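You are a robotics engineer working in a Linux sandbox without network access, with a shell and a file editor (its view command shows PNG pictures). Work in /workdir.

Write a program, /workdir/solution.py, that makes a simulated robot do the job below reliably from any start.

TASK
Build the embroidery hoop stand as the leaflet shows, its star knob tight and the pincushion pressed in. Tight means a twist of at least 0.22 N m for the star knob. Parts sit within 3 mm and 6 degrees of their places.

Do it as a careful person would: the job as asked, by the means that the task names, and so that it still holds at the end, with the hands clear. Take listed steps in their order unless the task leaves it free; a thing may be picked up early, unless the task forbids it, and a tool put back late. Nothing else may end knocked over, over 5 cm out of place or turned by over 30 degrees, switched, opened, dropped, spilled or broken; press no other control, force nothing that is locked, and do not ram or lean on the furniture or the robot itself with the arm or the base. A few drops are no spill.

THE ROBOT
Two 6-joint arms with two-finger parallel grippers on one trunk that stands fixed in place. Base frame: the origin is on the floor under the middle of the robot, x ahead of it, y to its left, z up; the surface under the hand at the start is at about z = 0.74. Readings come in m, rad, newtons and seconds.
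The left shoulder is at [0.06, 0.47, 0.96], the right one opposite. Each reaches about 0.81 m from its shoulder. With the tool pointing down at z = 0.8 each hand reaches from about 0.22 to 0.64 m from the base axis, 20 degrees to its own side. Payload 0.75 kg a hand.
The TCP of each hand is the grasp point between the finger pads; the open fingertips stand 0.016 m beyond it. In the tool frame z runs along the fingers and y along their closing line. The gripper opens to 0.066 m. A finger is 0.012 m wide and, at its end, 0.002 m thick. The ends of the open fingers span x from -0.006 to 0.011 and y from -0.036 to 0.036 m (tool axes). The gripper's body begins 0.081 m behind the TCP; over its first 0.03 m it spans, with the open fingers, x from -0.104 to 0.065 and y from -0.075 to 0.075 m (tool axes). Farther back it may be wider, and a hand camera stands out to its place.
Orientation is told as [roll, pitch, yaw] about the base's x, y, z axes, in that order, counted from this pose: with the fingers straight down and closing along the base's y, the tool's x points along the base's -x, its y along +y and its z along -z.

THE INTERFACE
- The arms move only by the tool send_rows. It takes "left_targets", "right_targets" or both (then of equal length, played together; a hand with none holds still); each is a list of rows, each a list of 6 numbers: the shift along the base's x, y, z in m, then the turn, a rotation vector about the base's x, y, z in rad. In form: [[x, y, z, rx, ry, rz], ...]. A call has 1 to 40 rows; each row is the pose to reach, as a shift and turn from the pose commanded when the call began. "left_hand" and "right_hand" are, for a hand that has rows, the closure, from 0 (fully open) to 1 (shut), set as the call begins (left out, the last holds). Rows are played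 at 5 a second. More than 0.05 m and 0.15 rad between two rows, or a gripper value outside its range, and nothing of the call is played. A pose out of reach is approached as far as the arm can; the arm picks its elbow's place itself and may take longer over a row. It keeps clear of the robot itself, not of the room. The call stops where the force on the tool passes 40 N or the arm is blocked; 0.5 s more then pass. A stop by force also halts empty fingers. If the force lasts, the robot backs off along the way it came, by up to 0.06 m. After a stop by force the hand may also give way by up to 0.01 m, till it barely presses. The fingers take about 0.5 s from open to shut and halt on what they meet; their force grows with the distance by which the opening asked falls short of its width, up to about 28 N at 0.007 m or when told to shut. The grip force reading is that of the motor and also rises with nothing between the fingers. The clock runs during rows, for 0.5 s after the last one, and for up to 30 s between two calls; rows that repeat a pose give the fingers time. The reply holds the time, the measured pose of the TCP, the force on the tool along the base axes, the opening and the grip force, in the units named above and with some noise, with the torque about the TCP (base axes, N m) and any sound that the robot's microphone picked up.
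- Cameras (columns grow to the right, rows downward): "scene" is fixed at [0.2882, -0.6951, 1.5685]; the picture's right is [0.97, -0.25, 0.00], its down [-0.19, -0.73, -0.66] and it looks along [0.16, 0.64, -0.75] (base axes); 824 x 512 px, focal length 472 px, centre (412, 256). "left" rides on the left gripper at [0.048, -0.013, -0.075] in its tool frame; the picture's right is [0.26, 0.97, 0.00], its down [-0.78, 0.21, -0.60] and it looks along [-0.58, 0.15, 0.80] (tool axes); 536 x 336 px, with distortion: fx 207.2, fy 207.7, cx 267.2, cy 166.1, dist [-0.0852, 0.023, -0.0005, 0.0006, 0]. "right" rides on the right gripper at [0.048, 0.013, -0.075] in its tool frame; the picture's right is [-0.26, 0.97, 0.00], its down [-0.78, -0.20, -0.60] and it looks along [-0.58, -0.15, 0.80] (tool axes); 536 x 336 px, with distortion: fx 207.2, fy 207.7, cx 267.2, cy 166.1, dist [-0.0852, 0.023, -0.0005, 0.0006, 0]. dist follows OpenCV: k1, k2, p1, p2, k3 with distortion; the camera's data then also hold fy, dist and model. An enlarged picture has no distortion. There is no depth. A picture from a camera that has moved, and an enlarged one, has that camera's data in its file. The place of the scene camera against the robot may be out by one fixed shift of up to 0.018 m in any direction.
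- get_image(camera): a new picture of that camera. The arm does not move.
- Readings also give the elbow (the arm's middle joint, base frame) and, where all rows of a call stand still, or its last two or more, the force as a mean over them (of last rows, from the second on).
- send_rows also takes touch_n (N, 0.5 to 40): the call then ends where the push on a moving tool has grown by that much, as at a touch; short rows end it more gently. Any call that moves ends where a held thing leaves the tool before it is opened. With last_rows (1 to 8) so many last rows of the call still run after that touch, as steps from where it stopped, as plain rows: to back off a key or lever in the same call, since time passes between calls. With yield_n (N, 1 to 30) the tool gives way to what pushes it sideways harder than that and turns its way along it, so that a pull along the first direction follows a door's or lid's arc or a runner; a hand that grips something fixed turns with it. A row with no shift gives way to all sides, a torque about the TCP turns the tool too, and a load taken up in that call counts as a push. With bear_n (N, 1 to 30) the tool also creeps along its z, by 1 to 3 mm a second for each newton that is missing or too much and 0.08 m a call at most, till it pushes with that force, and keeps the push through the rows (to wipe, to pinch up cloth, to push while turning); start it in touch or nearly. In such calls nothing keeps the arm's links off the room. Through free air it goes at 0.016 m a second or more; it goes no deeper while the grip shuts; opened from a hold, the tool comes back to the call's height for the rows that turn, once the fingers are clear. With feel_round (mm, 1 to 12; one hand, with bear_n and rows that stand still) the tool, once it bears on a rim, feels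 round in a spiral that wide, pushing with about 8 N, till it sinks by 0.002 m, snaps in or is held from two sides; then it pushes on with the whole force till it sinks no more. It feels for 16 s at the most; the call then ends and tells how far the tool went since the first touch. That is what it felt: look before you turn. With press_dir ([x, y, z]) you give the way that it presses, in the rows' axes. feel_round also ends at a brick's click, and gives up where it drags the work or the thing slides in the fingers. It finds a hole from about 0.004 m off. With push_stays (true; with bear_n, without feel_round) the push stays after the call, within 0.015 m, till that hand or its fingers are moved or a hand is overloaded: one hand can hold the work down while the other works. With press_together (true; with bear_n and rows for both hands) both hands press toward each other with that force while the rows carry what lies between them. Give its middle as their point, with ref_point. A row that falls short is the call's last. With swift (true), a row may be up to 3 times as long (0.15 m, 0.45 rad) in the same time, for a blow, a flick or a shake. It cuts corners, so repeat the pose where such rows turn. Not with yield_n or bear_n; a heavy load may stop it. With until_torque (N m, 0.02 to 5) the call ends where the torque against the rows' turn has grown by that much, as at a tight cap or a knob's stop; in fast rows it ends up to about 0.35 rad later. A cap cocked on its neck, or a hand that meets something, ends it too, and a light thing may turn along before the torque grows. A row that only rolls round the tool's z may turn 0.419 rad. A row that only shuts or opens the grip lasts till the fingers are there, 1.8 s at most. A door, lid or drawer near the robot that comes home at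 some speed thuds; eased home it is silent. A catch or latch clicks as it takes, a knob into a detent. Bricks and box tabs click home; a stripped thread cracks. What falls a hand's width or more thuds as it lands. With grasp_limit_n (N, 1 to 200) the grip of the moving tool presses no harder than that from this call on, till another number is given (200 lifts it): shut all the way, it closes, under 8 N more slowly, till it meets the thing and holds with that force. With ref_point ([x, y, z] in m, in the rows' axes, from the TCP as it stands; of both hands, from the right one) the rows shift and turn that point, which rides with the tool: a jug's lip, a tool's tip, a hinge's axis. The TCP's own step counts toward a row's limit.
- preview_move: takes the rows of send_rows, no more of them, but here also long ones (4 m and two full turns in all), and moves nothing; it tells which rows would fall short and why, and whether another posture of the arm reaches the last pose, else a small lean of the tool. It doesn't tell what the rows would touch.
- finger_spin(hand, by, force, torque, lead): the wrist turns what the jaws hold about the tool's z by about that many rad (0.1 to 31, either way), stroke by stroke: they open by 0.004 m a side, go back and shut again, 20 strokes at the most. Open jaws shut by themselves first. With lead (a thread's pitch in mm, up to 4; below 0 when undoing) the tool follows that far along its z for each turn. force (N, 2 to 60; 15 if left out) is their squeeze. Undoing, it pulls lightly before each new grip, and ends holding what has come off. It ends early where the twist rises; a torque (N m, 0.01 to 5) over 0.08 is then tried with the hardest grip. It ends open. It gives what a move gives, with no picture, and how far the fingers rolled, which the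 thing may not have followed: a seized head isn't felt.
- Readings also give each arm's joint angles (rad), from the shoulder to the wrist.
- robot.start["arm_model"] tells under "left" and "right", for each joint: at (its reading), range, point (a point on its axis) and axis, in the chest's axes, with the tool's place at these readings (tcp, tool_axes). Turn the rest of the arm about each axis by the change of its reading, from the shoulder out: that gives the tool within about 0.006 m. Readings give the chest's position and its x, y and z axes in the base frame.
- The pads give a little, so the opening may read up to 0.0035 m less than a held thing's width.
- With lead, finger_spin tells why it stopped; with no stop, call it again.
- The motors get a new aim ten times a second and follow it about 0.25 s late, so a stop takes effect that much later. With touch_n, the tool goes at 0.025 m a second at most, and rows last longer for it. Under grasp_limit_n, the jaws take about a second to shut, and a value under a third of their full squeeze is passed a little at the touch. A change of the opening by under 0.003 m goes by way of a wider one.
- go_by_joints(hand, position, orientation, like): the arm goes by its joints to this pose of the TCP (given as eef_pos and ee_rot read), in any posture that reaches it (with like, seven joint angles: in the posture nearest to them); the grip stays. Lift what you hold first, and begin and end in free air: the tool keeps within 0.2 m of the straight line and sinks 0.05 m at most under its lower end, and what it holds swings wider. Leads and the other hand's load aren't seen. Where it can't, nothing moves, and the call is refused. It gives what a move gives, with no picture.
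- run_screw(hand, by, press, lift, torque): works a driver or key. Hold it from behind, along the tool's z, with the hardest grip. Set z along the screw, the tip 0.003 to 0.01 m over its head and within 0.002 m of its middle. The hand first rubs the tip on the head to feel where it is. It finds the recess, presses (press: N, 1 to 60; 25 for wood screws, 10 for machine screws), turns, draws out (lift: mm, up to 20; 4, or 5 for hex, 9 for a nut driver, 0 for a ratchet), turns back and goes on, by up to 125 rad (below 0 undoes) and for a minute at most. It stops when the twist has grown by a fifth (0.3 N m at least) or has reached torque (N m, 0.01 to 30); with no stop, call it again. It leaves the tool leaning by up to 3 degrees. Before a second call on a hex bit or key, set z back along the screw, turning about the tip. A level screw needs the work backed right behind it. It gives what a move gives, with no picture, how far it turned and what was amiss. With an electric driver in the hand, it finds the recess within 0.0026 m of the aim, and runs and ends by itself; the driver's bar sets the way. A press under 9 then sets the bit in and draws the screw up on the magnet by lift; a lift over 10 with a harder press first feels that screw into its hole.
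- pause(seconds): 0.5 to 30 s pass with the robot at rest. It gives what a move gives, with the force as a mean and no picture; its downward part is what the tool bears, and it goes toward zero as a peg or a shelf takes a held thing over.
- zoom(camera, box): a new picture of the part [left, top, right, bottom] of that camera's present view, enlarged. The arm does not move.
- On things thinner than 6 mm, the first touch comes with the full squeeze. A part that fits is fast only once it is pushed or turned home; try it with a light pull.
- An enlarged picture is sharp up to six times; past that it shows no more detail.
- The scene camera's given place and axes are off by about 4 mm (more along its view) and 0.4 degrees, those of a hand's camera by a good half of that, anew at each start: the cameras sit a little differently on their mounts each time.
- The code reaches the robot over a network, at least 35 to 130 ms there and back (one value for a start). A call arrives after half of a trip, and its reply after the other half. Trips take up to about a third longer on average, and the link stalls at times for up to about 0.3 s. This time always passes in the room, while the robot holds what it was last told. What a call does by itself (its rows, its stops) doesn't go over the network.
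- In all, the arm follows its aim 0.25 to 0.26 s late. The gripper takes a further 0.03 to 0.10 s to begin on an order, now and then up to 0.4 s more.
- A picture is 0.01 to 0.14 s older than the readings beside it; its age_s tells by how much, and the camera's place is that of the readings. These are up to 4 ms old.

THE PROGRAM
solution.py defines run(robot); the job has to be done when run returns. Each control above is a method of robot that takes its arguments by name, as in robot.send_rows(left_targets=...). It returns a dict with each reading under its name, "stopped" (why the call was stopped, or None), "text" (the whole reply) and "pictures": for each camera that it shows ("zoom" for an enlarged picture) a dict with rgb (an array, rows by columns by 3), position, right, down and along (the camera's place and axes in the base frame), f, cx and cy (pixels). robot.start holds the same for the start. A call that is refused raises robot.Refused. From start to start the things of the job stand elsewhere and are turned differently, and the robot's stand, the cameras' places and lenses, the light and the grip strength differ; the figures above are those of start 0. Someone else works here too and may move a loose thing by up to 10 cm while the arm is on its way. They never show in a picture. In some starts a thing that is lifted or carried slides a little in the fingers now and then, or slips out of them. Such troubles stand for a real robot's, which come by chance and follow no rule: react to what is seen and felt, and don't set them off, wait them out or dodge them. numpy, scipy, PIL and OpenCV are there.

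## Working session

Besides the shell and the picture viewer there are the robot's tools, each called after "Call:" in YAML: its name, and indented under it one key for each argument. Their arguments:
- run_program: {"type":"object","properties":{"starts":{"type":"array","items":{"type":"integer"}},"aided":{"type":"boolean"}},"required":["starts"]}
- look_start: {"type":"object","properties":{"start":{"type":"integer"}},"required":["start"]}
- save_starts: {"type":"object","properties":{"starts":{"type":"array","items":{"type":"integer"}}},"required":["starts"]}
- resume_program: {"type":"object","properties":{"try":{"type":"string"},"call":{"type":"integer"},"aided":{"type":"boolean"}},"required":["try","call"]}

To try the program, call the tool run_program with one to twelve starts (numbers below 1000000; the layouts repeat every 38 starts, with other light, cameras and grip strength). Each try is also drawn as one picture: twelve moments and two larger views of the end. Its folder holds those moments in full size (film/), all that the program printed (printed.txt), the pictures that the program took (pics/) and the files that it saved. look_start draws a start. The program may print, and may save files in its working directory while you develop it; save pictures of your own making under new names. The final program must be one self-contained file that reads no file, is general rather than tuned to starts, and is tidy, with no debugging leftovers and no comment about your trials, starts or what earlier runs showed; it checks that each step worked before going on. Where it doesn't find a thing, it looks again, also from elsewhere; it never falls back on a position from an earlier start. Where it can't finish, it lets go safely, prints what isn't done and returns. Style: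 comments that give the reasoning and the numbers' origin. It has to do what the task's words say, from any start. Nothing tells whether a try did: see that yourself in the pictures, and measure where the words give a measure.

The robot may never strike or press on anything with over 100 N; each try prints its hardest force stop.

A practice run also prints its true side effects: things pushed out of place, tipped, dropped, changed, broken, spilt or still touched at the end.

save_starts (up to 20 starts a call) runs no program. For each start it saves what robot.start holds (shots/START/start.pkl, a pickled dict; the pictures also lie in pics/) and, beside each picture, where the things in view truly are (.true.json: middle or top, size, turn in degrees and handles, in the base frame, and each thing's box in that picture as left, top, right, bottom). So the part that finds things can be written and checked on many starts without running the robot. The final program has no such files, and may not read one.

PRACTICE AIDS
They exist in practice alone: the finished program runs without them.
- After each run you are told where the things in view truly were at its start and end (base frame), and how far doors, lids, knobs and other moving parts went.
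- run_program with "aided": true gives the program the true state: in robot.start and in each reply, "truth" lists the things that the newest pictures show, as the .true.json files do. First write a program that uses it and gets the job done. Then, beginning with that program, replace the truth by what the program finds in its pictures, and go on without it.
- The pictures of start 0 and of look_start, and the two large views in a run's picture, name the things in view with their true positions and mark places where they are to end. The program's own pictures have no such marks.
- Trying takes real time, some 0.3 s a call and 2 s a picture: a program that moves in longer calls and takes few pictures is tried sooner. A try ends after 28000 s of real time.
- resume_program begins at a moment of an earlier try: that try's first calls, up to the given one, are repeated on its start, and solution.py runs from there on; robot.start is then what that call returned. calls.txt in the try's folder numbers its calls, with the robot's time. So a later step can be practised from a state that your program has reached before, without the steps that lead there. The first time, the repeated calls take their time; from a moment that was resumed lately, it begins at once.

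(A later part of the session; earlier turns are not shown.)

```bash
cd /workdir; cat src/h_find.py
```

```text
# ---------------------------------------------------------------- finding things

AREA = grid(np.linspace(0.22, 0.76, 12), np.linspace(-0.6, 0.6, 25), [TABLE_Z + 0.02])  # what the hands can reach
# The kit, the easiest to find first.
KIT = ["board", "board", "base", "outer hoop", "inner hoop", "pincushion", "spool", "dark arm", "knob", "column",
       "leg", "leg", "leg", "leg", "pale arm", "washer"]
# Views of the work area for each hand: x, y towards its own side, bearing towards the
# middle, tilt, distance. They work every joint, so that the arm's errors can be told apart.
SURVEY = [(0.39, 0.27, -25, -30, 0.32), (0.49, 0.06, -85, -15, 0.28), (0.36, 0.12, -15, 15, 0.30),
          (0.32, 0.17, 10, 10, 0.31), (0.31, 0.21, 45, 15, 0.34), (0.52, 0.04, 40, 20, 0.33),
          (0.45, 0.42, 100, 0, 0.31), (0.48, 0.48, 100, 5, 0.30)]
# A guess's merit: chance agreement stays under the first, a thing in plain view gets over the second.
DOUBTFUL, SURE = 0.42, 0.64


class Finder(Cell):
    """Finds the kit on the table, and finds things again that have moved."""

    def __init__(self, robot):
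        super().__init__(robot)
        self.casts, self.brink, self.holes = {}, None, []

    def tiles(self):
        """The work area in enlarged pictures from the fixed camera, at about 1.6 pixels a millimetre."""
        lens = self.robot.start["pictures"]["scene"]
        whole = View(lens, self.scene)
        uv, depth = whole.project(AREA)
        uv = uv[whole.holds(uv)]
        span = whole.size / np.clip(1600 * np.median(depth) / lens["f"], 1, 6)
        low, high = np.maximum(uv.min(0) - 8, 0), np.minimum(uv.max(0) + 8, whole.size) - span
        counts = np.ceil(np.maximum(high - low, 0) / (0.95 * span)).astype(int) + 1
        views = []
        for corner in grid(*map(np.linspace, low, high, counts)).clip(0, whole.size - span):
            if ((uv > corner) & (uv < corner + span)).all(1).any():
                box = [int(v) for v in (*corner, *(corner + span))]
                views.append(View(self.robot.zoom(camera="scene", box=box)["pictures"]["zoom"], self.scene))
        return views

    def sighting(self, hand, T):
        self.travel(hand, T, **hand.jaws(OPEN))
        return self.snap(hand.camera), hand.q

    def survey(self, hand):
        """Views of the work area by one hand, each with the joints' readings."""
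        side = np.sign(hand.shoulder[1])
        tools = [hand.viewing(np.array([x, side * y, TABLE_Z]), -side * bearing * DEG, tilt * DEG, distance)
                 for x, y, bearing, tilt, distance in SURVEY]
        sightings = [self.sighting(hand, tool) for tool in tools]
        self.retire(hand)
        self.seat_camera(hand, [view for view, _ in sightings])
        for view, q in sightings:
            hand.stand_at(q)
            self.keep(view)
        hand.note(hand.reply)
        return sightings

    def seat_camera(self, hand, views):
        """Find how the hand's camera sits on its mount, from the fingertips in its pictures."""
        search(views[:3], hand.tips, hand.camera, spread(2.5, 0.2), hand.pieces, (2, 1, 0.5))
        fit = Fit(views, hand.tips, {hand.camera: spread(2.5, 0.1)}, hand.pieces, (1.5, 0.8, 0.5), {hand.camera: hand.told_mount})
        #D log('mount', twist_between(hand.told_mount, hand.camera.local) / spread(1, 1), np.array(fit.support(*hand.tips)))

    def orient(self, hand, view, q, least=0.45, surprise=6.0):
        """Find where a kept picture was taken from by the known things in it, and learn the arm's errors from that."""
        marks, stance, doubt = self.standing(), view.camera.parent, hand.uncertainty(q)
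        stance.local = expected = hand.truly(q, hand.errors)
        search([view], marks, stance, doubt, marks, (12, 6, 6, 3, 3, 1.5))
        fit = Fit([view], marks, {stance: 3 * doubt}, marks)
        share, visible = fit.support(*marks)
        #D log('   orient', hand.name, '%.2f %d' % (share, visible), twist_between(expected, stance.T) / spread(1, 1), doubt / spread(1, 1))
        good = share > least and visible > 40 and (np.abs(twist_between(expected, stance.T)) < surprise * doubt).all()
        if good:
            hand.learn(q, stance.T, fit.covariance(stance))
        return good

    def calibrate(self, hand, sightings):
        """Learn an arm's errors from its survey. Gives the views that agree on them."""

        def agreeing(first):
            """Clear matches are taken first; what they teach narrows the search in the other pictures."""
            hand.errors, hand.doubt, views = np.zeros(22), np.eye(22), []
            for least in (0.65, 0.45):
                views += [view for view, q in sightings[first:] + sightings[:first]
                          if view not in views and self.orient(hand, view, q, least, 3.2)]
            return views

        counts = {}
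        for first in (0, 3, 6, 1, 4):  # one false match early on misleads the rest: then begin elsewhere
            views = agreeing(first)
            counts[first] = len(views)
            if len(views) >= len(sightings) - 1:
                break
        else:
            views = agreeing(max(counts, key=counts.get))
        #D log('calibrated', hand.name, counts, 'rms', np.sqrt(np.mean([(twist_between(hand.truly(q, hand.errors), v.camera.parent.T) / spread(1, 1)) ** 2 for v, q in sightings if v in views], 0)))
        hand.note(hand.reply)
        return views

    def freedom(self, body, shift=3):
        """The spread of a loose thing's pose: one that lies flat can only slide."""
        yaw = shift * MM / body.shape.radius / DEG
        return lying(shift, yaw) if tilt_of(body.T) < 0.5 * DEG else spread(shift, yaw)

    def settle(self, body):
        """Lay a thing that is within 2.5 mm of lying flat exactly on what is under it, or into its hole."""
        x, y, z = body.T[:3, 3]
        tenon = TENONS.get(body.name, 0) * MM
        floor = TABLE_Z + max([0] + [SLABS[slab.name] * MM - tenon for slab in self.standing(body)
                                     if slab.name in SLABS and slab.distance([(x, y, TABLE_Z + 8 * MM)])[0] < 0])
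        if body.name in SLABS or max(abs(z - floor) - tenon / 4, tilt_of(body.T) * body.shape.radius) < 2.5 * MM:
            body.local = upright((x, y, floor), yaw_of(body.T))

    def examine(self, body, views, evidence, sigma=None):
        """Fit a guess to the eight best views. Gives its merit, from its edges and its paint."""
        worth = [view.holds(view.project(body.points)[0]).mean() * view.f / length(view.eye - body.centre)
                 for view in views]
        views = [views[i] for i in np.argsort(worth)[-8:] if worth[i] > 0]
        doubt = spread(2.5, 2.5 * MM / body.shape.radius / DEG) if sigma is None else sigma
        seen = [body] + [Body(part.name, part.shape, inverse(self.astray[0].T) @ part.T, body) for part in self.astray[1:]]
        blockers = self.things + seen
        search(views, seen, body, self.freedom(body) if sigma is None else sigma, blockers, (4, 2.5, 1.5, 0.8))
        if body.name in ("inner hoop", "outer hoop", "knob"):
            Fit(views, seen, {body: doubt}, blockers, (2.5, 1.5))
            evidence.spin(body)
        share, visible = Fit(views, seen, {body: doubt}, blockers, (2.5, 1.5, 1, 0.6)).support(*seen)
        paint = evidence.painted(body.shape, body.T[:3, :3], body.T[:3, 3])[0]
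        #D log('      guess', body.name, '%.3f %.2f %d paint %.2f' % (getattr(body, 'merit', 0), share, visible, paint), body.centre / MM, 'tilt %.0f' % (tilt_of(body.T) / DEG))
        core = carry(body.T, body.shape.sketch[2][0, :32])
        if any((other.distance(core) < -1.5 * MM).mean() > 0.2 for other in self.standing() if other.name not in SLABS) \
                or any(easel.distance(core).max() < -10 * MM for easel in self.no_go):  # the leaflet shows look-alikes
            return 0.0
        return share * visible / (visible + 14) * min(paint / 0.2, 1) + 0.2 * paint

    def homes(self, name):
        """The poses that are made for the named thing."""
        return [board.T @ pose(at=np.array([k * x, k * y, SLABS["board"] - TENONS[name]]) * MM)
                for board in self.all("board") for k in (1, -1) for x, y in HOMES.get(name, ())]

    def recognise(self, name, views, evidence, sigma=None):
        """The named thing at the best of the evidence's guesses, if the pictures bear it out."""
        guesses = evidence.guesses(name, 6 if name in (*SLABS, "knob") else 3)
        if name not in SLABS:  # the cells tell a small thing's place better than its lean
            at = guesses[0].centre * [1, 1, 0]
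            at[2] = evidence.floor[evidence.index(at) // evidence.size[2]]
            guesses.append(Body(name, SHAPES[name], pose(swing(guesses[0].T[:3, 2], EZ) @ guesses[0].T[:3, :3], at)))
        if STEEPEST.get(name) == 180:  # and which way up it is least of all
            flip = pose(turn(EX * np.pi), 2 * SHAPES[name].sketch[2][0, :32].mean(0) * EZ)
            guesses += [Body(name, body.shape, body.T @ flip) for body in guesses[:2]]
        guesses += [Body(name, SHAPES[name], T) for T in self.homes(name)
                    if evidence.painted(SHAPES[name], T[:3, :3], T[:3, 3])[0] > 0.15
                    and all(length(T[:3, 3] - body.T[:3, 3]) > 10 * MM for body in self.all(name))]
        guesses += [Body(name, body.shape, body.T) for body in self.astray[:1]]

        def merit(body):
            body.merit = self.examine(body, views, evidence, sigma)
            return body.merit

        best = max(guesses, key=merit)
        if name not in SLABS and (best.merit < SURE or self.astray):
            best = max([best] + evidence.guesses(name, 4, perched=True), key=merit)
        return best if best.merit > DOUBTFUL else None

    def adjust(self, views, reaches=(2.5, 1.2, 0.6)):
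        """Fit all loose things and all cameras to each other."""
        things = self.standing()
        free = {view.camera.parent or view.camera: spread(3, 0.4) for view in views}
        free |= {body: self.freedom(body) for body in things if body.parent is None}
        return Fit(views, things, free, things, reaches)

    def find_slabs(self, tiles):
        """The boards and the base, whose known sizes also tell the fixed camera's true height."""
        evidence = Evidence(tiles, self.casts, AREA.min(0), AREA.max(0), cell=5 * MM)
        for name in KIT[:3]:
            body = self.recognise(name, tiles, evidence, spread(10, 0.5, 2))
            if body:
                self.things.append(body)
                sight = body.centre - self.scene.T[:3, 3]
                evidence.explain(Body(name, body.shape, shifted(body.T, sight * (TABLE_Z - body.T[2, 3]) / sight[2])))
        if not self.things:
            raise Lost("the kit is not in the fixed camera's view")
        self.scene.local = shifted(self.scene.T, EZ * np.median([TABLE_Z - body.T[2, 3] for body in self.things]))
        for body in self.things:
            self.settle(body)
        self.adjust(tiles, (6, 3, 1.5, 0.8))

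    def gather(self, views, low, high, cell=3 * MM):
        """The evidence of the views for anything that is not yet known."""
        short_of_easel = np.clip(self.no_go[0].points[:, 0].min() + 30 * MM, low[0] + 0.05, high[0])
        evidence = Evidence(views, self.casts, low, np.r_[short_of_easel, high[1:]], cell)
        for body in self.standing():
            evidence.explain(body)
        return evidence

    def find_parts(self, views):
        evidence = self.gather(views, AREA.min(0), AREA.max(0))
        self.brink = evidence.brink()
        for name in self.missing():
            body = self.recognise(name, views, evidence)
            if body:
                self.settle(body)
                self.things.append(body)
                evidence.explain(body)

    def missing(self):
        return [name for i, name in enumerate(KIT) if KIT[:i].count(name) >= len(self.all(name))]

    def fence(self):
        """Keep the hands off the leaflet's easel, which leans back by 36 degrees just beyond the boards."""
        foot = max(body.points[:, 0].max() for body in self.things if body.name in SLABS) / MM + 25
        corners = [(foot + x, y, z) for x, z in ((0, 0), (195, 270), (400, 0)) for y in (-600, 600)]
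        self.no_go = [Body("easel", Shape(50).hull(corners, "black").done(), pose(at=TABLE_Z * EZ))]

    def mark_leg_board(self):
        """The board in which the legs stand also has two pegs, on the same side."""
        feet = np.array([leg.T[:3, 3] for leg in self.all("leg")])
        homes = np.c_[HOMES["leg"], [SLABS["board"] - TENONS["leg"]] * 4] * MM

        def misfit(board, yaw):
            return np.median(length(carry(board.T @ upright(0, yaw), homes)[:, None] - feet).min(1))

        board, yaw = min(itertools.product(self.all("board"), (0, np.pi)), key=lambda guess: misfit(*guess))
        board.local = board.T @ upright(0, yaw)
        self.things += [Body("peg", SHAPES["peg"], pose(at=np.r_[at, 0] * MM), board) for at in PEGS]
        self.holes = [(board, home / MM) for home in homes]

    def take_stock(self):
        for hand in self.hands:
            self.unblock_scene(hand, AREA)
        tiles = [self.keep(view) for view in self.tiles()]
        self.find_slabs(tiles)
        self.fence()
        surveys = {hand: self.survey(hand) for hand in self.hands}

        def aligned():
            return tiles + [view for hand in self.hands for view in self.calibrate(hand, surveys[hand])]

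        # The things tell where the cameras were, and the cameras where the things are: go to and fro.
        views = aligned()
        self.adjust(views)
        self.find_parts(views)
        for _ in range(2):
            self.adjust(views)
            views = aligned()
        #D report(self, views)
        for body in list(self.things):
            self.settle(body)
            if body.merit < SURE or tilt_of(body.T) > 15 * DEG:
                self.things.remove(body)
                self.things.append(self.locate(body.name, body.centre))
        for name in self.missing():
            self.things.append(self.locate(name))
        self.fence()
        self.mark_leg_board()

    def look_round(self, centre, radius):
        """Views of a part of the table from several sides, by the empty hands and the fixed camera."""
        points = centre + grid([-radius, 0, radius], [-radius, 0, radius], [0])
        views, ways = [], [unit(self.scene.T[:3, 3] - centre)]
        for hand in sorted(self.hands, key=lambda hand: -length(hand.shoulder - centre)):
            tools = np.array([hand.viewing(centre, bearing * DEG, tilt * DEG, np.clip(2 * radius, 0.25, 0.33))
                              for bearing in range(0, 360, 20) for tilt in (-20, 0, 15, 30)])
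            cost = hand.strain(tools) + np.where(self.clearance(tools, gripper_skin(66), self.standing()) > 15 * MM, 0, np.inf)
            sides = unit((tools @ hand.camera.local)[:, :3, 3] - centre)
            nearer = length(hand.shoulder - centre) <= length(self.other(hand).shoulder - centre)
            for _ in range(5 - len(ways) if nearer or self.other(hand).held else 1):
                if hand.held is None and cost.min() < np.inf:
                    best = np.argmin(0.1 * cost + (sides @ np.array(ways).T).max(1))
                    ways.append(sides[best])
                    cost[sides @ sides[best] > 0.98] = np.inf
                    wide, q = self.sighting(hand, tools[best])
                    if self.orient(hand, self.keep(wide), q):
                        views.append(self.keep(self.snap(hand.camera, points)))
                        views[-1].camera = wide.camera
            self.unblock_scene(hand, points)
        return views + [self.keep(self.snap(self.scene, points))]

    def look_for(self, name, place, radius):
        """Look for a thing within the radius, on the table and on whatever stands there."""
        around = np.vstack([body.points for body in self.standing()])
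        top = around[length(around[:, :2] - place[:2]) < radius, 2].max(initial=TABLE_Z) + 0.02
        centre = np.r_[place[:2], np.clip(place[2], TABLE_Z + 0.02, top)]
        views = self.look_round(centre, radius)
        #D keep_look(self, name, views, centre, radius, top)
        evidence = self.gather(views, centre - radius, np.r_[centre[:2] + radius, top + 0.02], min(radius / 25, 3 * MM))
        body = self.recognise(name, views, evidence)
        #D log('  look_for', name, centre, radius, len(views), body and (body.centre / MM, body.merit, tilt_of(body.T) / DEG)); show(Fit(views, [body] * bool(body), {}, self.things, (0.6,)), views, '')
        return body

    def locate(self, name, near=None):
        """Look for a thing where it was, then round about (it may be moved by 0.1 m), then all over the table."""
        close, finds = SHAPES[name].radius + 30 * MM, []
        looks = [(place, 0.2) for place in grid([0.36, 0.6], [-0.13, -0.42, 0.15, 0.42], [TABLE_Z])]
        if near is not None:
            looks.sort(key=lambda look: length(look[0] - near))
            looks = [(near, close), (near * [1, 1, 0], close + 0.12)] + looks
        for place, radius in looks:
            body = self.look_for(name, place, radius)
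            if body and (radius > close or length(body.centre - place) > 25 * MM):
                body = self.look_for(name, body.centre, close)
            finds += [body] if body else []
            # A thing that shows poorly is only taken if the other looks turn up nothing better.
            if body and body.merit > (DOUBTFUL + SURE) / 2:
                break
        if not finds:
            raise Lost(f"the {name} is nowhere to be seen")
        body = max(finds, key=lambda find: find.merit)
        self.settle(body)
        return body

    def find_again(self, body):
        self.astray, before = self.family(body), body.centre
        self.things = [other for other in self.things if other not in self.astray]
        try:
            found = self.locate(body.name, before)
        finally:
            self.things, self.astray = self.things + self.astray, []
        carrier, body.parent, body.local = body.parent, None, found.T
        if length(body.centre - before) < 4 * MM:  # it was there all along, and only shows poorly
            body.plain *= 0.85
            body.attach(carrier)
```

```bash
cd /workdir; cat src/g_evidence.py src/c_parts.py
```

```text
# ---------------------------------------------------------------- searching the table

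# Mean and spread of each paint in View's channels, with a green board as white and the
# brighter parts of the picture as brightness 0.
PAINTS = {
    "wood": ((-0.1, 0.25, 0.20), (0.35, 0.04, 0.05)), "green": ((0.05, 0, 0), (0.3, 0.04, 0.04)),
    "dark": ((-0.7, 0.26, 0.05), (0.35, 0.09, 0.07)), "black": ((-0.7, 0.03, -0.07), (0.35, 0.06, 0.05)),
    "red": ((-0.45, 1.1, -0.09), (0.5, 0.2, 0.07)), "rose": ((-0.4, 0.85, -0.23), (0.5, 0.2, 0.08)),
    "brass": ((-0.1, 0.28, 0.5), (0.6, 0.09, 0.12)),
}
TABLE_HUE = np.array([0.31, 0.2])
# How far from upright a thing can come to rest (degrees); the others look alike upside down.
STEEPEST = {"board": 0, "base": 0, "inner hoop": 25, "outer hoop": 25,
            "knob": 180, "pincushion": 180, "dark arm": 180, "pale arm": 180}


def paint_maps(views, casts):
    """For each view, how like each paint its pixels are, at half size.

    Exposure differs from picture to picture and the colour cast from camera to
    camera; both are read off the work area, which is mostly bare table.
    casts keeps each camera's first one, as closer views may show no table.
    """
    colours = []
    for view in views:
        uv = view.project(AREA)[0]
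        uv = uv[view.holds(uv)].astype(int)
        colours.append(np.vstack([view.image[uv[:, 1], uv[:, 0]], view.image[50::100, 50::200].reshape(-1, 3)]))
    for view, own in zip(views, colours):
        hues = np.vstack([c for v, c in zip(views, colours) if v.camera.name == view.camera.name])[:, 1:]
        cast = np.median(hues[np.argsort(length(hues - TABLE_HUE - 0.03))[:len(hues) // 3]], 0) - TABLE_HUE
        cast = casts.setdefault(view.camera.name, cast)
        image = cv2.pyrDown(view.image) - np.r_[np.percentile(own[:, 0], 70), cast].astype(np.float32)
        yield [np.exp(-0.5 * (((image - mean) / width) ** 2).sum(2)) for mean, width in np.float32(list(PAINTS.values()))]


class Evidence:
    """What the views show between two corners of the table, gathered in cells above it.

    A cell holds the edge that the views see through it, as a quadratic form of
    its direction, and the paints. Only where a thing really is do the views
    agree, and any pose of a shape can be rated by looking up a few cells.
    """

    def __init__(self, views, casts, low, high, cell=3 * MM):
        self.views, self.low, self.cell = views, np.r_[low[:2], TABLE_Z], cell
        axes = [np.arange(a, b, cell) for a, b in zip(self.low, np.maximum(high, [-1, -1, TABLE_Z + 0.062]))]
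        self.size = np.array([len(axis) for axis in axes])
        self.columns = grid(axes[0], axes[1], [TABLE_Z])
        self.floor = np.full(len(self.columns), TABLE_Z)
        sums = np.zeros((len(self.columns), self.size[2], 7 + len(PAINTS)), np.float32)
        i, j = np.triu_indices(3)
        for view, paints in zip(views, paint_maps(views, casts)):
            uv, depth = view.project(self.columns + 20 * MM * EZ)
            seen = np.flatnonzero((np.abs(uv / view.size - 0.5) < 0.55).all(1) & (view.f / depth > 330))
            for live in np.array_split(seen, len(seen) // 5000 + 1) if len(seen) else ():
                level = int(np.clip(np.log2(0.6 * cell * view.f / np.median(depth[live])) + 0.5, 0, 5))
                at = view.project(self.columns[live, None] + (axes[2] - TABLE_Z)[:, None] * EZ)[0]
                R, slant = view.camera.T[:3, :3], (uv[live] - view.c) / view.f
                a, b = ((R[:, k] - slant[:, k:k + 1] * R[:, 2]).astype(np.float32) for k in (0, 1))
                norm = np.where(i == j, -2, -4).astype(np.float32) / (a * a + b * b).sum(1, keepdims=True)
                forms = np.stack([a[:, i] * a[:, j] - b[:, i] * b[:, j], a[:, i] * b[:, j] + b[:, i] * a[:, j]], 1)
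                layers = [sample(view.field(level), at / 2 ** level) @ (forms * norm[:, None])]
                layers += [sample(paint, at / 2) for paint in paints] + [np.ones(at.shape[:2], np.float32)]
                sums[live] += np.dstack(layers) * view.holds(at)[..., None]
        sums += np.r_[0.1 * (i == j), [0.05] * len(PAINTS), 0.5].astype(np.float32)  # an unseen cell may hold anything
        sums /= sums[..., -1:].copy()
        self.edges, self.paints = np.split(sums.reshape(-1, sums.shape[2]), [6], 1)

    def index(self, P):
        cells = np.clip((P - self.low) / self.cell + 0.5, 0, self.size - 1).astype(np.int32)
        return (cells[..., 0] * self.size[1] + cells[..., 1]) * self.size[2] + cells[..., 2]

    def explain(self, body):
        """Take out what a known thing accounts for; a slab becomes a floor for others."""
        around = grid(*[(-self.cell, 0, self.cell)] * 3)
        edges = carry(body.T, np.vstack([body.shape.sharp[:, :3], body.shape.points]))
        self.edges[self.index(edges[:, None] + around)] = 0
        box = grid(*[np.arange(a - self.cell, b + self.cell, self.cell) for a, b in zip(edges.min(0), edges.max(0))])
        self.paints[self.index(box[body.distance(box) < self.cell / 2]), list(PAINTS).index(body.shape.sketch[1][0])] = 0
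        if body.name in SLABS:
            self.floor[body.distance(self.columns + 8 * MM * EZ) < -3 * MM] = TABLE_Z + SLABS[body.name] * MM

    def painted(self, shape, R, at):
        """How much of the shape's paint there is within it, and how much round it, at each pose."""
        _, paints, spots = shape.sketch
        side = (R[..., 2, 2] < -0.4).astype(int)
        paint = np.array([list(PAINTS).index(name) for name in paints])[side, None]
        likeness = self.paints[self.index(spots[side] @ R.swapaxes(-1, -2) + at[..., None, :]), paint]
        return likeness[..., :32].mean(-1), likeness[..., 32:].mean(-1)

    def edged(self, P, along):
        i, j = np.triu_indices(3)
        along = along.astype(np.float32)
        return np.einsum("npk,npk->np", self.edges[self.index(P)], along[..., i] * along[..., j]).clip(-0.05, 0.5).mean(1)

    def outlined(self, shape, R, at, blur):
        """How well the shape's outline shows at each pose; slower than the cells, but true to curved faces."""
        merit, count = 0, 1
        for view in self.views:
            lines = shape.outlines[(np.einsum("nji,nj->ni", R, view.eye - at - R @ shape.centre) @ SIDES.T).argmax(1)]
            P = lines[..., :3] @ R.swapaxes(1, 2) + at[:, None]
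            uv, depth = view.project(P)
            along = unit(view.project(P + MM * lines[..., 3:] @ R.swapaxes(1, 2))[0] - uv)
            merit += view.agreement(uv, along[..., ::-1] * [1, -1], blur * view.f / np.median(depth)).mean(1)
            count += view.holds(uv[:, ::10]).mean(1)
        return merit / count

    def brink(self):
        """The table's front edge, where the wood begins, as (x at y = 0, slope)."""
        lines, y = grid(np.arange(0.2, 0.42, 2 * MM), np.arange(-0.2, 0.2, 0.005)), np.arange(-0.45, 0.45, 0.01)
        P = (lines[:, :1] + lines[:, 1:] * y)[..., None] * EX + y[:, None] * EY + TABLE_Z * EZ
        wood = [self.paints[self.index(P + k * 12 * MM * EX), list(PAINTS).index("wood")].mean(1) for k in (1, -1)]
        return lines[np.argmax(self.edged(P, 0 * P + EY) * (wood[0] - wood[1]).clip(0))]

    def spin(self, body):
        """Turn a nearly round thing about its axis until its lugs, lobes or clamp are where they are seen."""
        lines = body.shape.sharp
        poses = np.array([body.T @ upright(0, angle) for angle in np.arange(0, 360, 2) * DEG])
        turned = poses[:, :3, :3].swapaxes(1, 2)
        P = lines[:, :3] @ turned + poses[:, None, :3, 3]
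        merit = self.edged(P, lines[:, 3:6] @ turned)
        if body.name == "outer hoop":
            clamp = length(lines[:, :2]) > 86 * MM
            merit += 0.3 * self.paints[self.index(P[:, clamp]), list(PAINTS).index("brass")].mean(1)
        body.local = poses[merit.argmax()]

    def rate(self, shape, R, at, lines, blur):
        """The merits and places of the shape, turned by each R and put at each place, or on the floor above that.

        With a blur, its outline in the pictures counts; else its lines in the cells.
        """
        turned = R.swapaxes(1, 2)
        P = lines[:, :3] @ turned + at[:, None]
        lift = ((self.floor[self.index(P) // self.size[2]] - P[..., 2]).max(1, keepdims=True) + shape.low[2]).clip(0) * EZ
        within, around = self.painted(shape, R, at + lift)
        if blur:
            return self.outlined(shape, R, at + lift, blur).clip(0) ** 2 * (0.05 + within - 0.3 * around).clip(0.03), at + lift
        return self.edged(P + lift[:, None], lines[:, 3:6] @ turned) * (0.03 + np.maximum(within - 0.6 * around, 0)), at + lift

    def guesses(self, name, count, perched=False):
        """The likeliest poses of the named thing, on the floor or perched on others; best first and unlike each other."""
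        shape, steepest = SHAPES[name], max(STEEPEST.get(name, 90), 75 * perched) * DEG
        lines, rng = shape.sketch[0], np.random.default_rng(0)
        tilts = np.minimum(np.r_[np.zeros(1500), rng.uniform(0, steepest, 3000), [np.pi / 2] * 500], steepest)
        spins = rng.uniform(0, 2 * np.pi, (2, len(tilts)))
        turns = Rotation.from_euler("ZXZ", np.c_[spins[0], tilts, spins[1]]).as_matrix()
        turns = turns[(np.ptp(turns[:, 2] @ lines[:, :3].T, axis=1) < 0.055) | (tilts == 0) | perched]  # else it would fall
        # Each try puts some edge point of the shape at a cell that holds an edge and some of its paint.
        paint = self.paints[:, list(PAINTS).index(shape.sketch[1][0])]
        lure = (np.sqrt(np.einsum("nk,nk->n", self.edges, self.edges)) * (paint + 0.02) ** 2).reshape(len(self.columns), -1)
        lure = (lure if perched else lure.max(1, keepdims=True)).astype(float) + 1e-9
        R = turns[rng.integers(len(turns), size=40000)]
        column, layer = np.divmod(rng.choice(lure.size, len(R), p=lure.ravel() / lure.sum()), lure.shape[1])
        at = self.columns[column] + self.cell * layer[:, None] * EZ \
            - np.einsum("nij,nj->ni", R, lines[rng.integers(len(lines), size=len(R)), :3])
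        at[:, 2] *= perched
        merit = np.concatenate([self.rate(shape, R[k:k + 2000], at[k:k + 2000], lines, 3 * MM * perched)[0] for k in range(0, len(R), 2000)])
        # The best then climb by random steps, in the end rated by all their edges.
        for keep, step in ((1500, 6), (500, 5), (200, 4), (200, 2.5), (60, 2), (60, 1)):
            best = np.argsort(-merit)[:keep]
            R, at = R[best], at[best]
            lines = lines if keep > 100 else np.vstack([lines, shape.sharp[::2, :6]])
            blur = 0.5 * step * MM * perched
            merit = self.rate(shape, R, at, lines, blur)[0]
            for k in range(16):
                swivel = rng.normal(size=(keep, 3)) * [steepest > 0, steepest > 0, 1] * 0.6 * step * MM / shape.radius
                new_R = Rotation.from_rotvec(swivel).as_matrix() @ R
                new_at = at + rng.normal(size=(keep, 3)) * 0.6 * step * MM + (R - new_R) @ shape.centre
                if k % 4 == 0:
                    spin = np.pi if k == 0 else rng.uniform(0, 2 * np.pi, (keep, 1))
                    new_R, new_at = R @ Rotation.from_rotvec(spin * EZ).as_matrix(), at
                new = self.rate(shape, new_R, new_at, lines, blur)[0]
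                better = new > merit
                R[better], at[better], merit[better] = new_R[better], new_at[better], new[better]
            merit = merit * self._novelty((at + R @ shape.centre)[:, :2], merit)
        found, places = [], self.rate(shape, R, at, lines, 0)[1]
        for k in np.argsort(-merit):
            body = Body(name, shape, pose(R[k], places[k]))
            #D body.merit = merit[k]
            if len(found) < count and all(other.distance(body.points).max() > 1.5 * self.cell for other in found):
                found.append(body)
        return found

    @staticmethod
    def _novelty(places, merit):
        """Marks down tries that have many better ones at the same place, so that other places stay in the race."""
        ahead = ((cdist(places, places) < 15 * MM) & (merit > merit[:, None])).sum(1)
        return 1 / (1 + 3 * ahead / len(merit))


# ---------------------------------------------------------------- the kit and the gripper
# All sizes are in mm, measured from enlarged pictures. A part's origin is the
# middle of its underside, with z up as it sits in the finished stand.

POST, PIN, SOCKET = (-35, 0), (82, 42), (82, -38)  # places on the base
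LEG_CIRCLE = 60  # radius on which the four legs stand
SLABS = {"board": 16, "base": 24}  # what other things can lie on, and how high
TENONS = {"leg": 11, "pincushion": 10}  # what can stand in a hole, and how deep
HOMES = {"leg": [(x, -60) for x in (-90, -30, 30, 90)], "pincushion": [(0, 55)]}  # those holes, in the legs' board
PEGS = [(-30, -120), (90, -120)]  # spare pegs on that board


def base_shape():
    return (Shape(3).box((-115, 115), (-75, 75), (2.6, 24), "wood")  # the slab stands on low feet
            .box((-44, -26), (-6, 6), (24, 71.2), "steel")
            .box((-43, -27), (-5, 5), (71.2, 73), "steel")
            .rod(3.85, 73, 91.2, "steel", at=POST, bevel=(0, 1))
            .rod(2.7, 24, 54, "brass", at=PIN, bevel=(0, 1))
            .rod(6.5, 12, 24, None, at=SOCKET).done())


def cross_arm_shape(paint, notch, web, slot):
    shape = Shape(2.5).box((-76, 76), (-16, 16), (0, 14), paint).box((-16.45, 16.45), (-16, 16), notch, None)
    shape.box((-slot[0], slot[0]), (-slot[1], slot[1]), web, None)
    for x in (-LEG_CIRCLE, LEG_CIRCLE):
        shape.rod(4.3, 0, 14, None, at=(x, 0))
    return shape.done()


def inner_hoop_shape():
    shape = Shape(3).rod(76, 3, 17, "wood", bore=69, bevel=(0, 1.5)).rod(80.5, 0, 3, "wood", bore=69)
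    for k in (1, -1):
        shape.box((50 * k, 72 * k), (-10, 10), (0, 12), "wood").rod(4.7, 0, 12, None, at=(k * LEG_CIRCLE, 0))
        shape.box((-10, 10), (50 * k, 72 * k), (0, 12), "wood").rod(4.7, 0, 12, None, at=(0, k * LEG_CIRCLE))
    return shape.done()


def outer_hoop_shape():
    shape = Shape(3).rod(83, 0, 13.7, "dark", bore=76.8)
    for k in (1, -1):
        shape.box((5.2 * k, 10.8 * k), (-94, -81), (2.3, 11.5), "brass")
    thumb_screw = [(x, -89.7 + 4.5 * np.cos(a), 7 + 4.5 * np.sin(a))
                   for x in (-24, -14) for a in np.arange(6) * 60 * DEG]
    return shape.hull(thumb_screw, "brass").done()


def knob_shape():
    return (Shape(1.5).lathe([(0, 6), (18, 6), (18, 20), (0, 20)], "black", lobes=1.3)
            .lathe([(0, 20), (18, 20), (7, 22), (0, 22)], "black", lobes=1.3, smooth=True)
            .rod(18.4, 5.6, 6, "black").rod(8.8, 0, 5.6, "black").done())


def cushion_shape():
    dome = [(20.2 * np.cos(a), 28.4 + 15.3 * np.sin(a)) for a in np.arange(-12, 90, 10) * DEG]
    return (Shape(2, rough=0.4).rod(5.9, 0, 10, "wood", bevel=(1, 0)).rod(19.6, 10, 25.3, "wood", bevel=(2.4, 0))
            .lathe([(0, dome[0][1]), *dome, (0, 43.7)], "red", smooth=True).done())


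def spool_shape():
    return (Shape(1.5).rod(13.3, 0, 2.9, "wood", bore=3.5).rod(10, 2.9, 37.1, "rose", bore=3.5)
            .rod(12.65, 5.2, 34.8, "rose", bore=3.5).rod(13.3, 37.1, 40, "wood", bore=3.5).done())


def leg_shape():
    return (Shape(1.5).rod(4, 0, 11, "wood", bevel=(1, 0)).rod(7, 11, 82, "wood")
            .rod(4, 82, 92, "wood", bevel=(0, 1)).done())


SHAPES = {
    "base": base_shape(),
    "board": Shape(5).box((-120, 120), (-150, 150), (0, 16), "green").done(),
    "peg": Shape(2).rod(3.2, 16, 29, "wood").done(),
    "spool": spool_shape(),
    "pincushion": cushion_shape(),
    "column": Shape(2).rod(20.8, 0, 36, "dark", bore=11.1).done(),
    "dark arm": cross_arm_shape("dark", notch=(7, 14), web=(0, 7), slot=(9.45, 6.45)),
    "pale arm": cross_arm_shape("wood", notch=(0, 7), web=(7, 14), slot=(6.45, 9.45)),
    "washer": Shape(1.5).rod(13.6, 0, 6, "brass", bore=4.25).done(),
    "knob": knob_shape(),
    "leg": leg_shape(),
    "inner hoop": inner_hoop_shape(),
    "outer hoop": outer_hoop_shape(),
}


def finger_shape(side, sections):
    """A piece of a finger, in the tool's axes, from sections (z, x from, x to, y from, y to)."""
    corners = [(x, side * y, z) for z, x0, x1, y0, y1 in sections for x in (x0, x1) for y in (y0, y1)]
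    return Shape(2).hull(corners, "black")


FINGER = [(16, -1.27, 8.27, 0, 2), (-15, -11.6, 15.15, 2.65, 13.5), (-35, -18, 20, 4, 22),
          (-42, -21, 28, 5, 24), (-52, -22, 28, 5, 25), (-58, -17, 21, 6, 25), (-72, -17, 21, 6, 25)]
FINGER_PIECES = {side: [finger_shape(side, FINGER[a:b]).done() for a, b in ((0, 2), (1, 3), (2, 6), (5, 7))]
                 for side in (1, -1)}


def palm_shape():
    shape = Shape(6).box((-18, 23), (-75, 75), (-93, -71), "black").box((-24, 26), (-75, 75), (-98, -93), "black")
    shape.box((-36, 33), (-35, 35), (-215, -90), "black")
    camera, bracket = [(23, -83), (49, -94), (64, -83), (55, -72)], [(-100, -97), (-111, -119), (-68, -140), (-36, -125)]
    for outline, half_width in ((camera, 24), (bracket, 30)):
        shape.hull([(x, y, z) for x, z in outline for y in (-half_width, half_width)], "black")
    return shape.done()


PALM = palm_shape()
# What the robot keeps its grippers off, as preview_move tells: the beam between the shoulders, and the arms' feet.
TRUNK = (Shape(300).box((-200, 170), (-620, 620), (600, 840), "black")
         .rod(105, 600, 905, "black", at=(60, 470)).rod(105, 600, 905, "black", at=(60, -470)))
```

```bash
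cd /workdir; cat src/k_job.py
```

```text
# ---------------------------------------------------------------- the job

LEGS = ["first leg", "second leg", "third leg", "fourth leg"]
STEPS = ["spool", "pincushion", "pincushion pressed", "column", "dark arm", "pale arm", "washer", "knob",
         "knob tight", *LEGS, "inner hoop", "outer hoop"]  # in the leaflet's order
PATIENCE = 24  # moves and recoveries for one step; clearing the way for the base can take a dozen
PRESS = 20  # N; the pincushion's peg takes about 12
BEARING = 8  # N on the knob, so that its thread catches and the base's feet grip the table
PITCH = 1.25 * MM / (2 * np.pi)  # per rad, of the stud's M8 thread
HEAD_START = 2.3 * DEG  # of the arms' 3 degrees of play on the post, as the knob's last turn drags them back by that much
TIGHT = 0.29  # N m: the 0.22 asked for, and three times the noise in the mean of two readings


class LegTops(Seat):
    """The inner hoop's seat, which goes by how the four legs stand."""

    span = LEG_CIRCLE * MM

    def __init__(self, base, legs):
        super().__init__(base, 0, [10])
        self.legs = legs

    @property
    def T(self):
        tops = np.array([carry(leg.T, EZ * 92 * MM) for leg in self.legs])
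        spokes = (tops - tops.mean(0)) @ [1, 1j, 0]
        return upright(tops.mean(0) - EZ * 10 * MM, np.angle((spokes ** 4).sum()) / 4)


class Builder(Handler):
    """The steps of the leaflet."""

    def __init__(self, robot):
        super().__init__(robot)
        self.done = {}  # the part of each step that has been seen to be done
        self.attempts = collections.Counter()
        self.base = self.berth = self.legs = None
        self.twists = []  # what the wrist has read after each bit of turning the knob

    @property
    def undone(self):
        return [step for step in STEPS if step not in self.done]

    def the(self, name):
        return next(body for body in self.things + self.astray if body.name == name)

    def seat(self, name):
        base, inner = self.base, self.the("inner hoop")
        return {
            "spool": Seat(base, (*PIN, 24), [30]),
            "pincushion": Seat(base, (*SOCKET, 14.7), [9.3], slack=5),
            "column": Seat(base, (*POST, 24), [67, 49]),
            "dark arm": Seat(base, (*POST, 60), [31, 13]),
            "pale arm": Seat(self.the("dark arm"), 0, [24, 14, 7], np.pi / 2),
            "washer": Seat(base, (*POST, 74), [17.2]),
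            "knob": Seat(base, (*POST, 87.8), [4]),  # where its thread meets the stud's
            "knob tight": Seat(base, (*POST, 80)),
            "inner hoop": LegTops(base, self.legs),
            # Its clamp goes to the base's long side by the pincushion. Let go any
            # lower, and the inner fingertip would wedge between the two hoops.
            "outer hoop": Seat(inner, (0, 0, 3), [14], yaw_of(base.T) - yaw_of(inner.T), short=10.5),
        }[name]

    def leg_holes(self):
        return [Seat(self.the(arm), (x, 0, 3), [TENONS["leg"]])
                for arm in ("dark arm", "pale arm") for x in (LEG_CIRCLE, -LEG_CIRCLE)]

    def homes(self, name):
        """A part that slips out over its seat may well drop home."""
        seats = [] if self.base is None or name in SLABS else self.leg_holes() if name == "leg" else [self.seat(name)]
        return super().homes(name) + [seat.T for seat in seats]

    def next_leg(self):
        """The free hole farthest from the hand that brings the legs, so that none stands in its way, and a leg for it."""
        placed = [self.done[step] for step in LEGS if step in self.done]
        legs = [leg for leg in self.legs if leg not in placed]
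        holes = [hole for hole in self.leg_holes() if all(length(self.offset(leg, hole)[:3]) > 20 * MM for leg in placed)]
        for leg, hole in itertools.product(legs, holes):
            if self.seated(leg, hole):
                return leg, hole
        board = self.holes[0][0]
        shoulder = min((hand.shoulder for hand in self.hands), key=lambda at: length(at - board.centre))
        hole = max(holes, key=lambda hole: length(hole.T[:3, 3] - shoulder))
        begun = [leg for leg in legs if leg.parent not in (None, board) or leg in self.strays()]
        return min(begun or legs, key=lambda leg: self.plan(leg, hole).cost), hole

    def fit(self, step):
        """One move of a part towards its seat; the step is done if it is then seen to sit there."""
        part, seat = self.next_leg() if step in LEGS else (self.the(step), self.seat(step))
        self.attempts[step] += 1
        if self.seated(part, seat):  # it has dropped home, or the last look was cut short
            self.look_over(part, seat)
        else:
            self.carry_out(part, self.plan(part, seat, REGRIP_COST * self.attempts[step]))
        if self.seated(part, seat):
            if part.name != "leg":  # only the legs can lean
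                level = upright(seat.T[:3, 3], yaw_of(part.T))
                part.attach(seat.parent, shifted(level, (part.centre - carry(level, part.shape.centre)) * [1, 1, 0]))
            part.attach(seat.parent)
            self.done[step] = part

    def seated(self, part, seat):
        """Pins, posts and rims centre a part to a millimetre once it is down, so height and turn are what count."""
        home = nearest_alike(part, seat.T, part.T)
        shift, turned = part.centre - carry(home, part.shape.centre), twist_between(home, part.T)[3:]
        return (part.parent not in self.hands and length(shift[:2]) < 4.5 * MM and -10 * MM < shift[2] < seat.slack
                and length(turned[:2]) * part.shape.high[0] < 2.5 * MM and abs(turned[2]) < 4.5 * DEG)

    def insert(self, hand, seat):
        super().insert(hand, seat)
        if hand.held.name == "pale arm":
            lack = HEAD_START - np.angle(np.exp(4j * (yaw_of(hand.held.T) - yaw_of(self.base.T)))) / 4
            hand.drive([hand.by_wrist(hand.joints_for(seat.T @ upright(0, lack) @ inverse(seat.T) @ hand.T), TIPS)[0]])
            #D self.tell('head start %.1f' % (lack / DEG), hand, seat)

    def press_in(self, cushion):
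        """Press the pincushion down, then pull by 7 mm: if it is fast, the base comes along."""
        move, seat = self.plan_hold(cushion), self.seat("pincushion")
        hand, force = move.hand, min(PRESS + 7 * self.attempts["pincushion pressed"], 34)  # the arm stops at 40 N
        #D log('== press', force, move.cost, hand.name, 'tilt %.0f' % (tilt_of(move.grip.hold @ pose(DOWN)) / DEG), 'call', self.robot.calls, 't', self.robot.t)
        self.pinch(cushion, move)
        home, resting = hand.T, hand.q
        self.spot(hand, self.joint_points(cushion, seat, 0))
        hand.push(force)
        self.attempts["pincushion pressed"] += 1
        cushion.attach(hand, hand.T @ inverse(home) @ cushion.T)
        try:
            hand.line(shifted(home, 7 * MM * EZ), 3 * MM)
            #D log('     pulled', (hand.T - home)[:3, 3] / MM, hand.reply[hand.name + '_wrist_force'])
            gap = self.watch(cushion, seat, wide=True, play=spread(1.5, 1, 0.7, 2))[2]
        finally:
            #D log('     base', tilt_of(self.base.T) / DEG, (self.base.T[2, 3] - TABLE_Z) / MM)
            cushion.attach(self.base, seat.T)
            self.settle(self.base)
            hand.drive([hand.q, resting])
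        self.let_go(hand, cushion)
        if gap < 2 * MM:
            self.done["pincushion pressed"] = cushion

    def stroke(self, hand):
        """Turn the knob as far as the wrist goes, and tell whether it came tight on the way.

        The twist builds up over the last 1.5 rad, and soon after that the fingers ride
        off the lobes. So read it bit by bit, and more often once it rises.
        """
        start, turned, step = hand.q, 0, 0.15
        while turned < STROKE - start[5] - 0.01:
            step = min(step, STROKE - start[5] - turned)
            hand.twist(start + turned * ROLL, step, BEARING)
            turned += step
            if hand.width < SPINNING.width - 8 * MM:
                raise Trouble("the fingers have slid off the knob")
            self.twists.append(hand.torque())
            # Most of the way the knob turns freely, so the median is the wrist's own friction.
            excess = np.array(self.twists[-2:]) - np.median(self.twists)
            #D log('     twist q6 %.0f' % (hand.q[5] / MM), 'tq %.0f' % (hand.torque() * 100), 'F', hand.reply[hand.name + '_wrist_force'], (hand.T - self.the('knob').T)[:3, 3] / MM, 'w %.1f' % (hand.width / MM), 't', self.robot.t)
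            if excess.mean() > TIGHT:
                print(f"The knob withstands {excess.mean():.2f} N m.")
                return True
            step = 0.15 if excess[-1] > 0.06 else 0.55
        return False

    def tighten(self, knob):
        """One stroke on the knob, of the eight that its thread takes. It is tight if the washer is what stops it."""
        move, seat = self.plan_spin(knob), self.seat("knob tight")
        hand = move.hand
        #D log('== tighten', move.cost, hand.name, 'height %.1f' % (self.offset(knob, seat)[2] / MM), 'call', self.robot.calls, 't', self.robot.t)
        if move.cost == np.inf:
            self.berth = None
            return
        if self.arms_apart(hand, move.pick) < 0.08:  # the camera swings round with the wrist
            self.retire(self.other(hand))
        self.pinch(knob, move)
        gripped, wound = hand.T, hand.q[5]
        tight = self.stroke(hand)
        hand.drive([hand.q])
        turned = hand.q[5] - wound
        knob.attach(self.base, knob.T @ upright(-min(PITCH * turned, self.offset(knob, seat)[2]) * EZ, -turned))
        self.base.local = shifted(self.base.T, (hand.T - gripped)[:3, 3] * [1, 1, 0])  # it creeps with the fingers
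        self.let_go(hand, knob)
        if tight:
            self.spot(hand, self.joint_points(knob, seat, 0))
            if self.check(knob, seat, lying(3, 4))[2] < seat.slack:
                self.done["knob tight"] = knob
            knob.attach(self.base, upright((*seat.T[:2, 3], knob.T[2, 3]), yaw_of(knob.T)))

    def drag(self, goal):
        """Slide the base to the goal, by its post or by the highest part on that."""
        base = self.base
        handle = next((self.done[step] for step in ("pale arm", "dark arm", "column") if step in self.done), base)
        move = self.plan_hold(handle, goal @ inverse(base.T))
        hand = move.hand
        #D log('== drag', move.cost, hand.name, 'tilt %.0f' % (tilt_of(move.grip.hold @ pose(DOWN)) / DEG), 'call', self.robot.calls, 't', self.robot.t)
        if move.cost == np.inf:  # then build on where it stands, as far as that goes
            self.berth = base.points
            return
        self.pinch(handle, move)
        held, lag = inverse(hand.T) @ base.T, np.zeros(3)
        self.subject = base
        for _ in range(4):  # its friction holds the soft arm back by a centimetre
            hand.line(shifted(goal @ inverse(held), lag), 6 * MM)
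            base.local = hand.T @ held
            self.settle(base)
            short = (goal - base.T)[:3, 3]
            #D log('   dragged', twist_between(goal, base.T) / spread(1, 1), hand.reply[hand.name + '_wrist_force'])
            if length(short) < 4 * MM:
                break
            lag += 0.7 * short
        self.berth = carry(goal, base.shape.points)
        self.let_go(hand, base)
        self.glance(hand, handle)

    def strays(self, step=""):
        """The parts that are in a hand or lie loose on the base, but for those of this step."""
        loose = [part for part in self.things if part.parent is None and part.name not in SLABS
                 and (np.abs(carry(inverse(self.base.T), part.centre)) < self.base.shape.high)[:2].all()]
        return [part for part in [hand.held for hand in self.hands if hand.held] + loose if part.name not in step]

    def fetch_base(self):
        """One move towards having the base within reach: take a part out of its way, or drag it there."""
        path, crowded = self.plan_slide(self.base, "knob tight" in self.undone)
        if length(path[-1].points - self.base.points).max() < 4 * MM:
            self.berth = self.base.points
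            return
        for part in self.strays() + crowded:
            # The leaflet shows these two in one picture, so they may go on at once.
            if part.name in ("spool", "pincushion") and self.plan(part, self.seat(part.name), np.inf).cost < 6:
                return self.fit(part.name)
            move = self.plan_aside(part, path)
            if move.cost < np.inf or overturned(part) or self.hemmed_in(part):
                return self.carry_out(part, move)
        self.drag(path[-1].T)

    def advance(self, step):
        if self.berth is None or length(self.base.points - self.berth).max() > 15 * MM:
            self.fetch_base()
        elif strays := self.strays(step):
            self.carry_out(strays[0], self.plan_aside(strays[0], [self.base]))
        elif step == "pincushion pressed":
            self.press_in(self.the("pincushion"))
        elif step == "knob tight":
            self.tighten(self.the("knob"))
        else:
            self.fit(step)

    def build(self):
        """Work at the first step that is not done; one whose part has come off the stand is not done any more."""
        self.base = self.subject = self.the("base")
        self.legs = self.all("leg")
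        moves, trouble = collections.Counter(), None
        while self.undone:
            step = self.undone[0]
            moves[step] += 1
            if moves[step] > PATIENCE:
                raise Lost(f"the step '{step}' keeps failing")
            try:
                if trouble:
                    self.recover(trouble)
                else:
                    self.advance(step)
                trouble = None
            except Trouble as error:
                #D log('TROUBLE', error, 't', self.robot.t)
                trouble = trouble or error
            self.done = {step: part for step, part in self.done.items() if self.base in part.chain()}

    def stand_down(self):
        """Put down what is still held, and take the hands away."""
        for hand in self.hands:
            with contextlib.suppress(Trouble, Lost, self.robot.Refused):
                if hand.held and hand.holds():
                    self.carry_out(hand.held, self.plan_aside(hand.held, ()))
            with contextlib.suppress(Trouble, self.robot.Refused):
                hand.held = None
                hand.set_jaws(hand.width + 14 * MM)
                self.retire(hand)


def run(robot):
    builder = Builder(robot)
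    try:
        builder.take_stock()
        builder.build()
        print("The stand is built.")
    except (Trouble, Lost, robot.Refused) as error:
        print(f"Giving up, as {error}. Not done: {', '.join(builder.undone)}.")
    finally:
        builder.stand_down()
```

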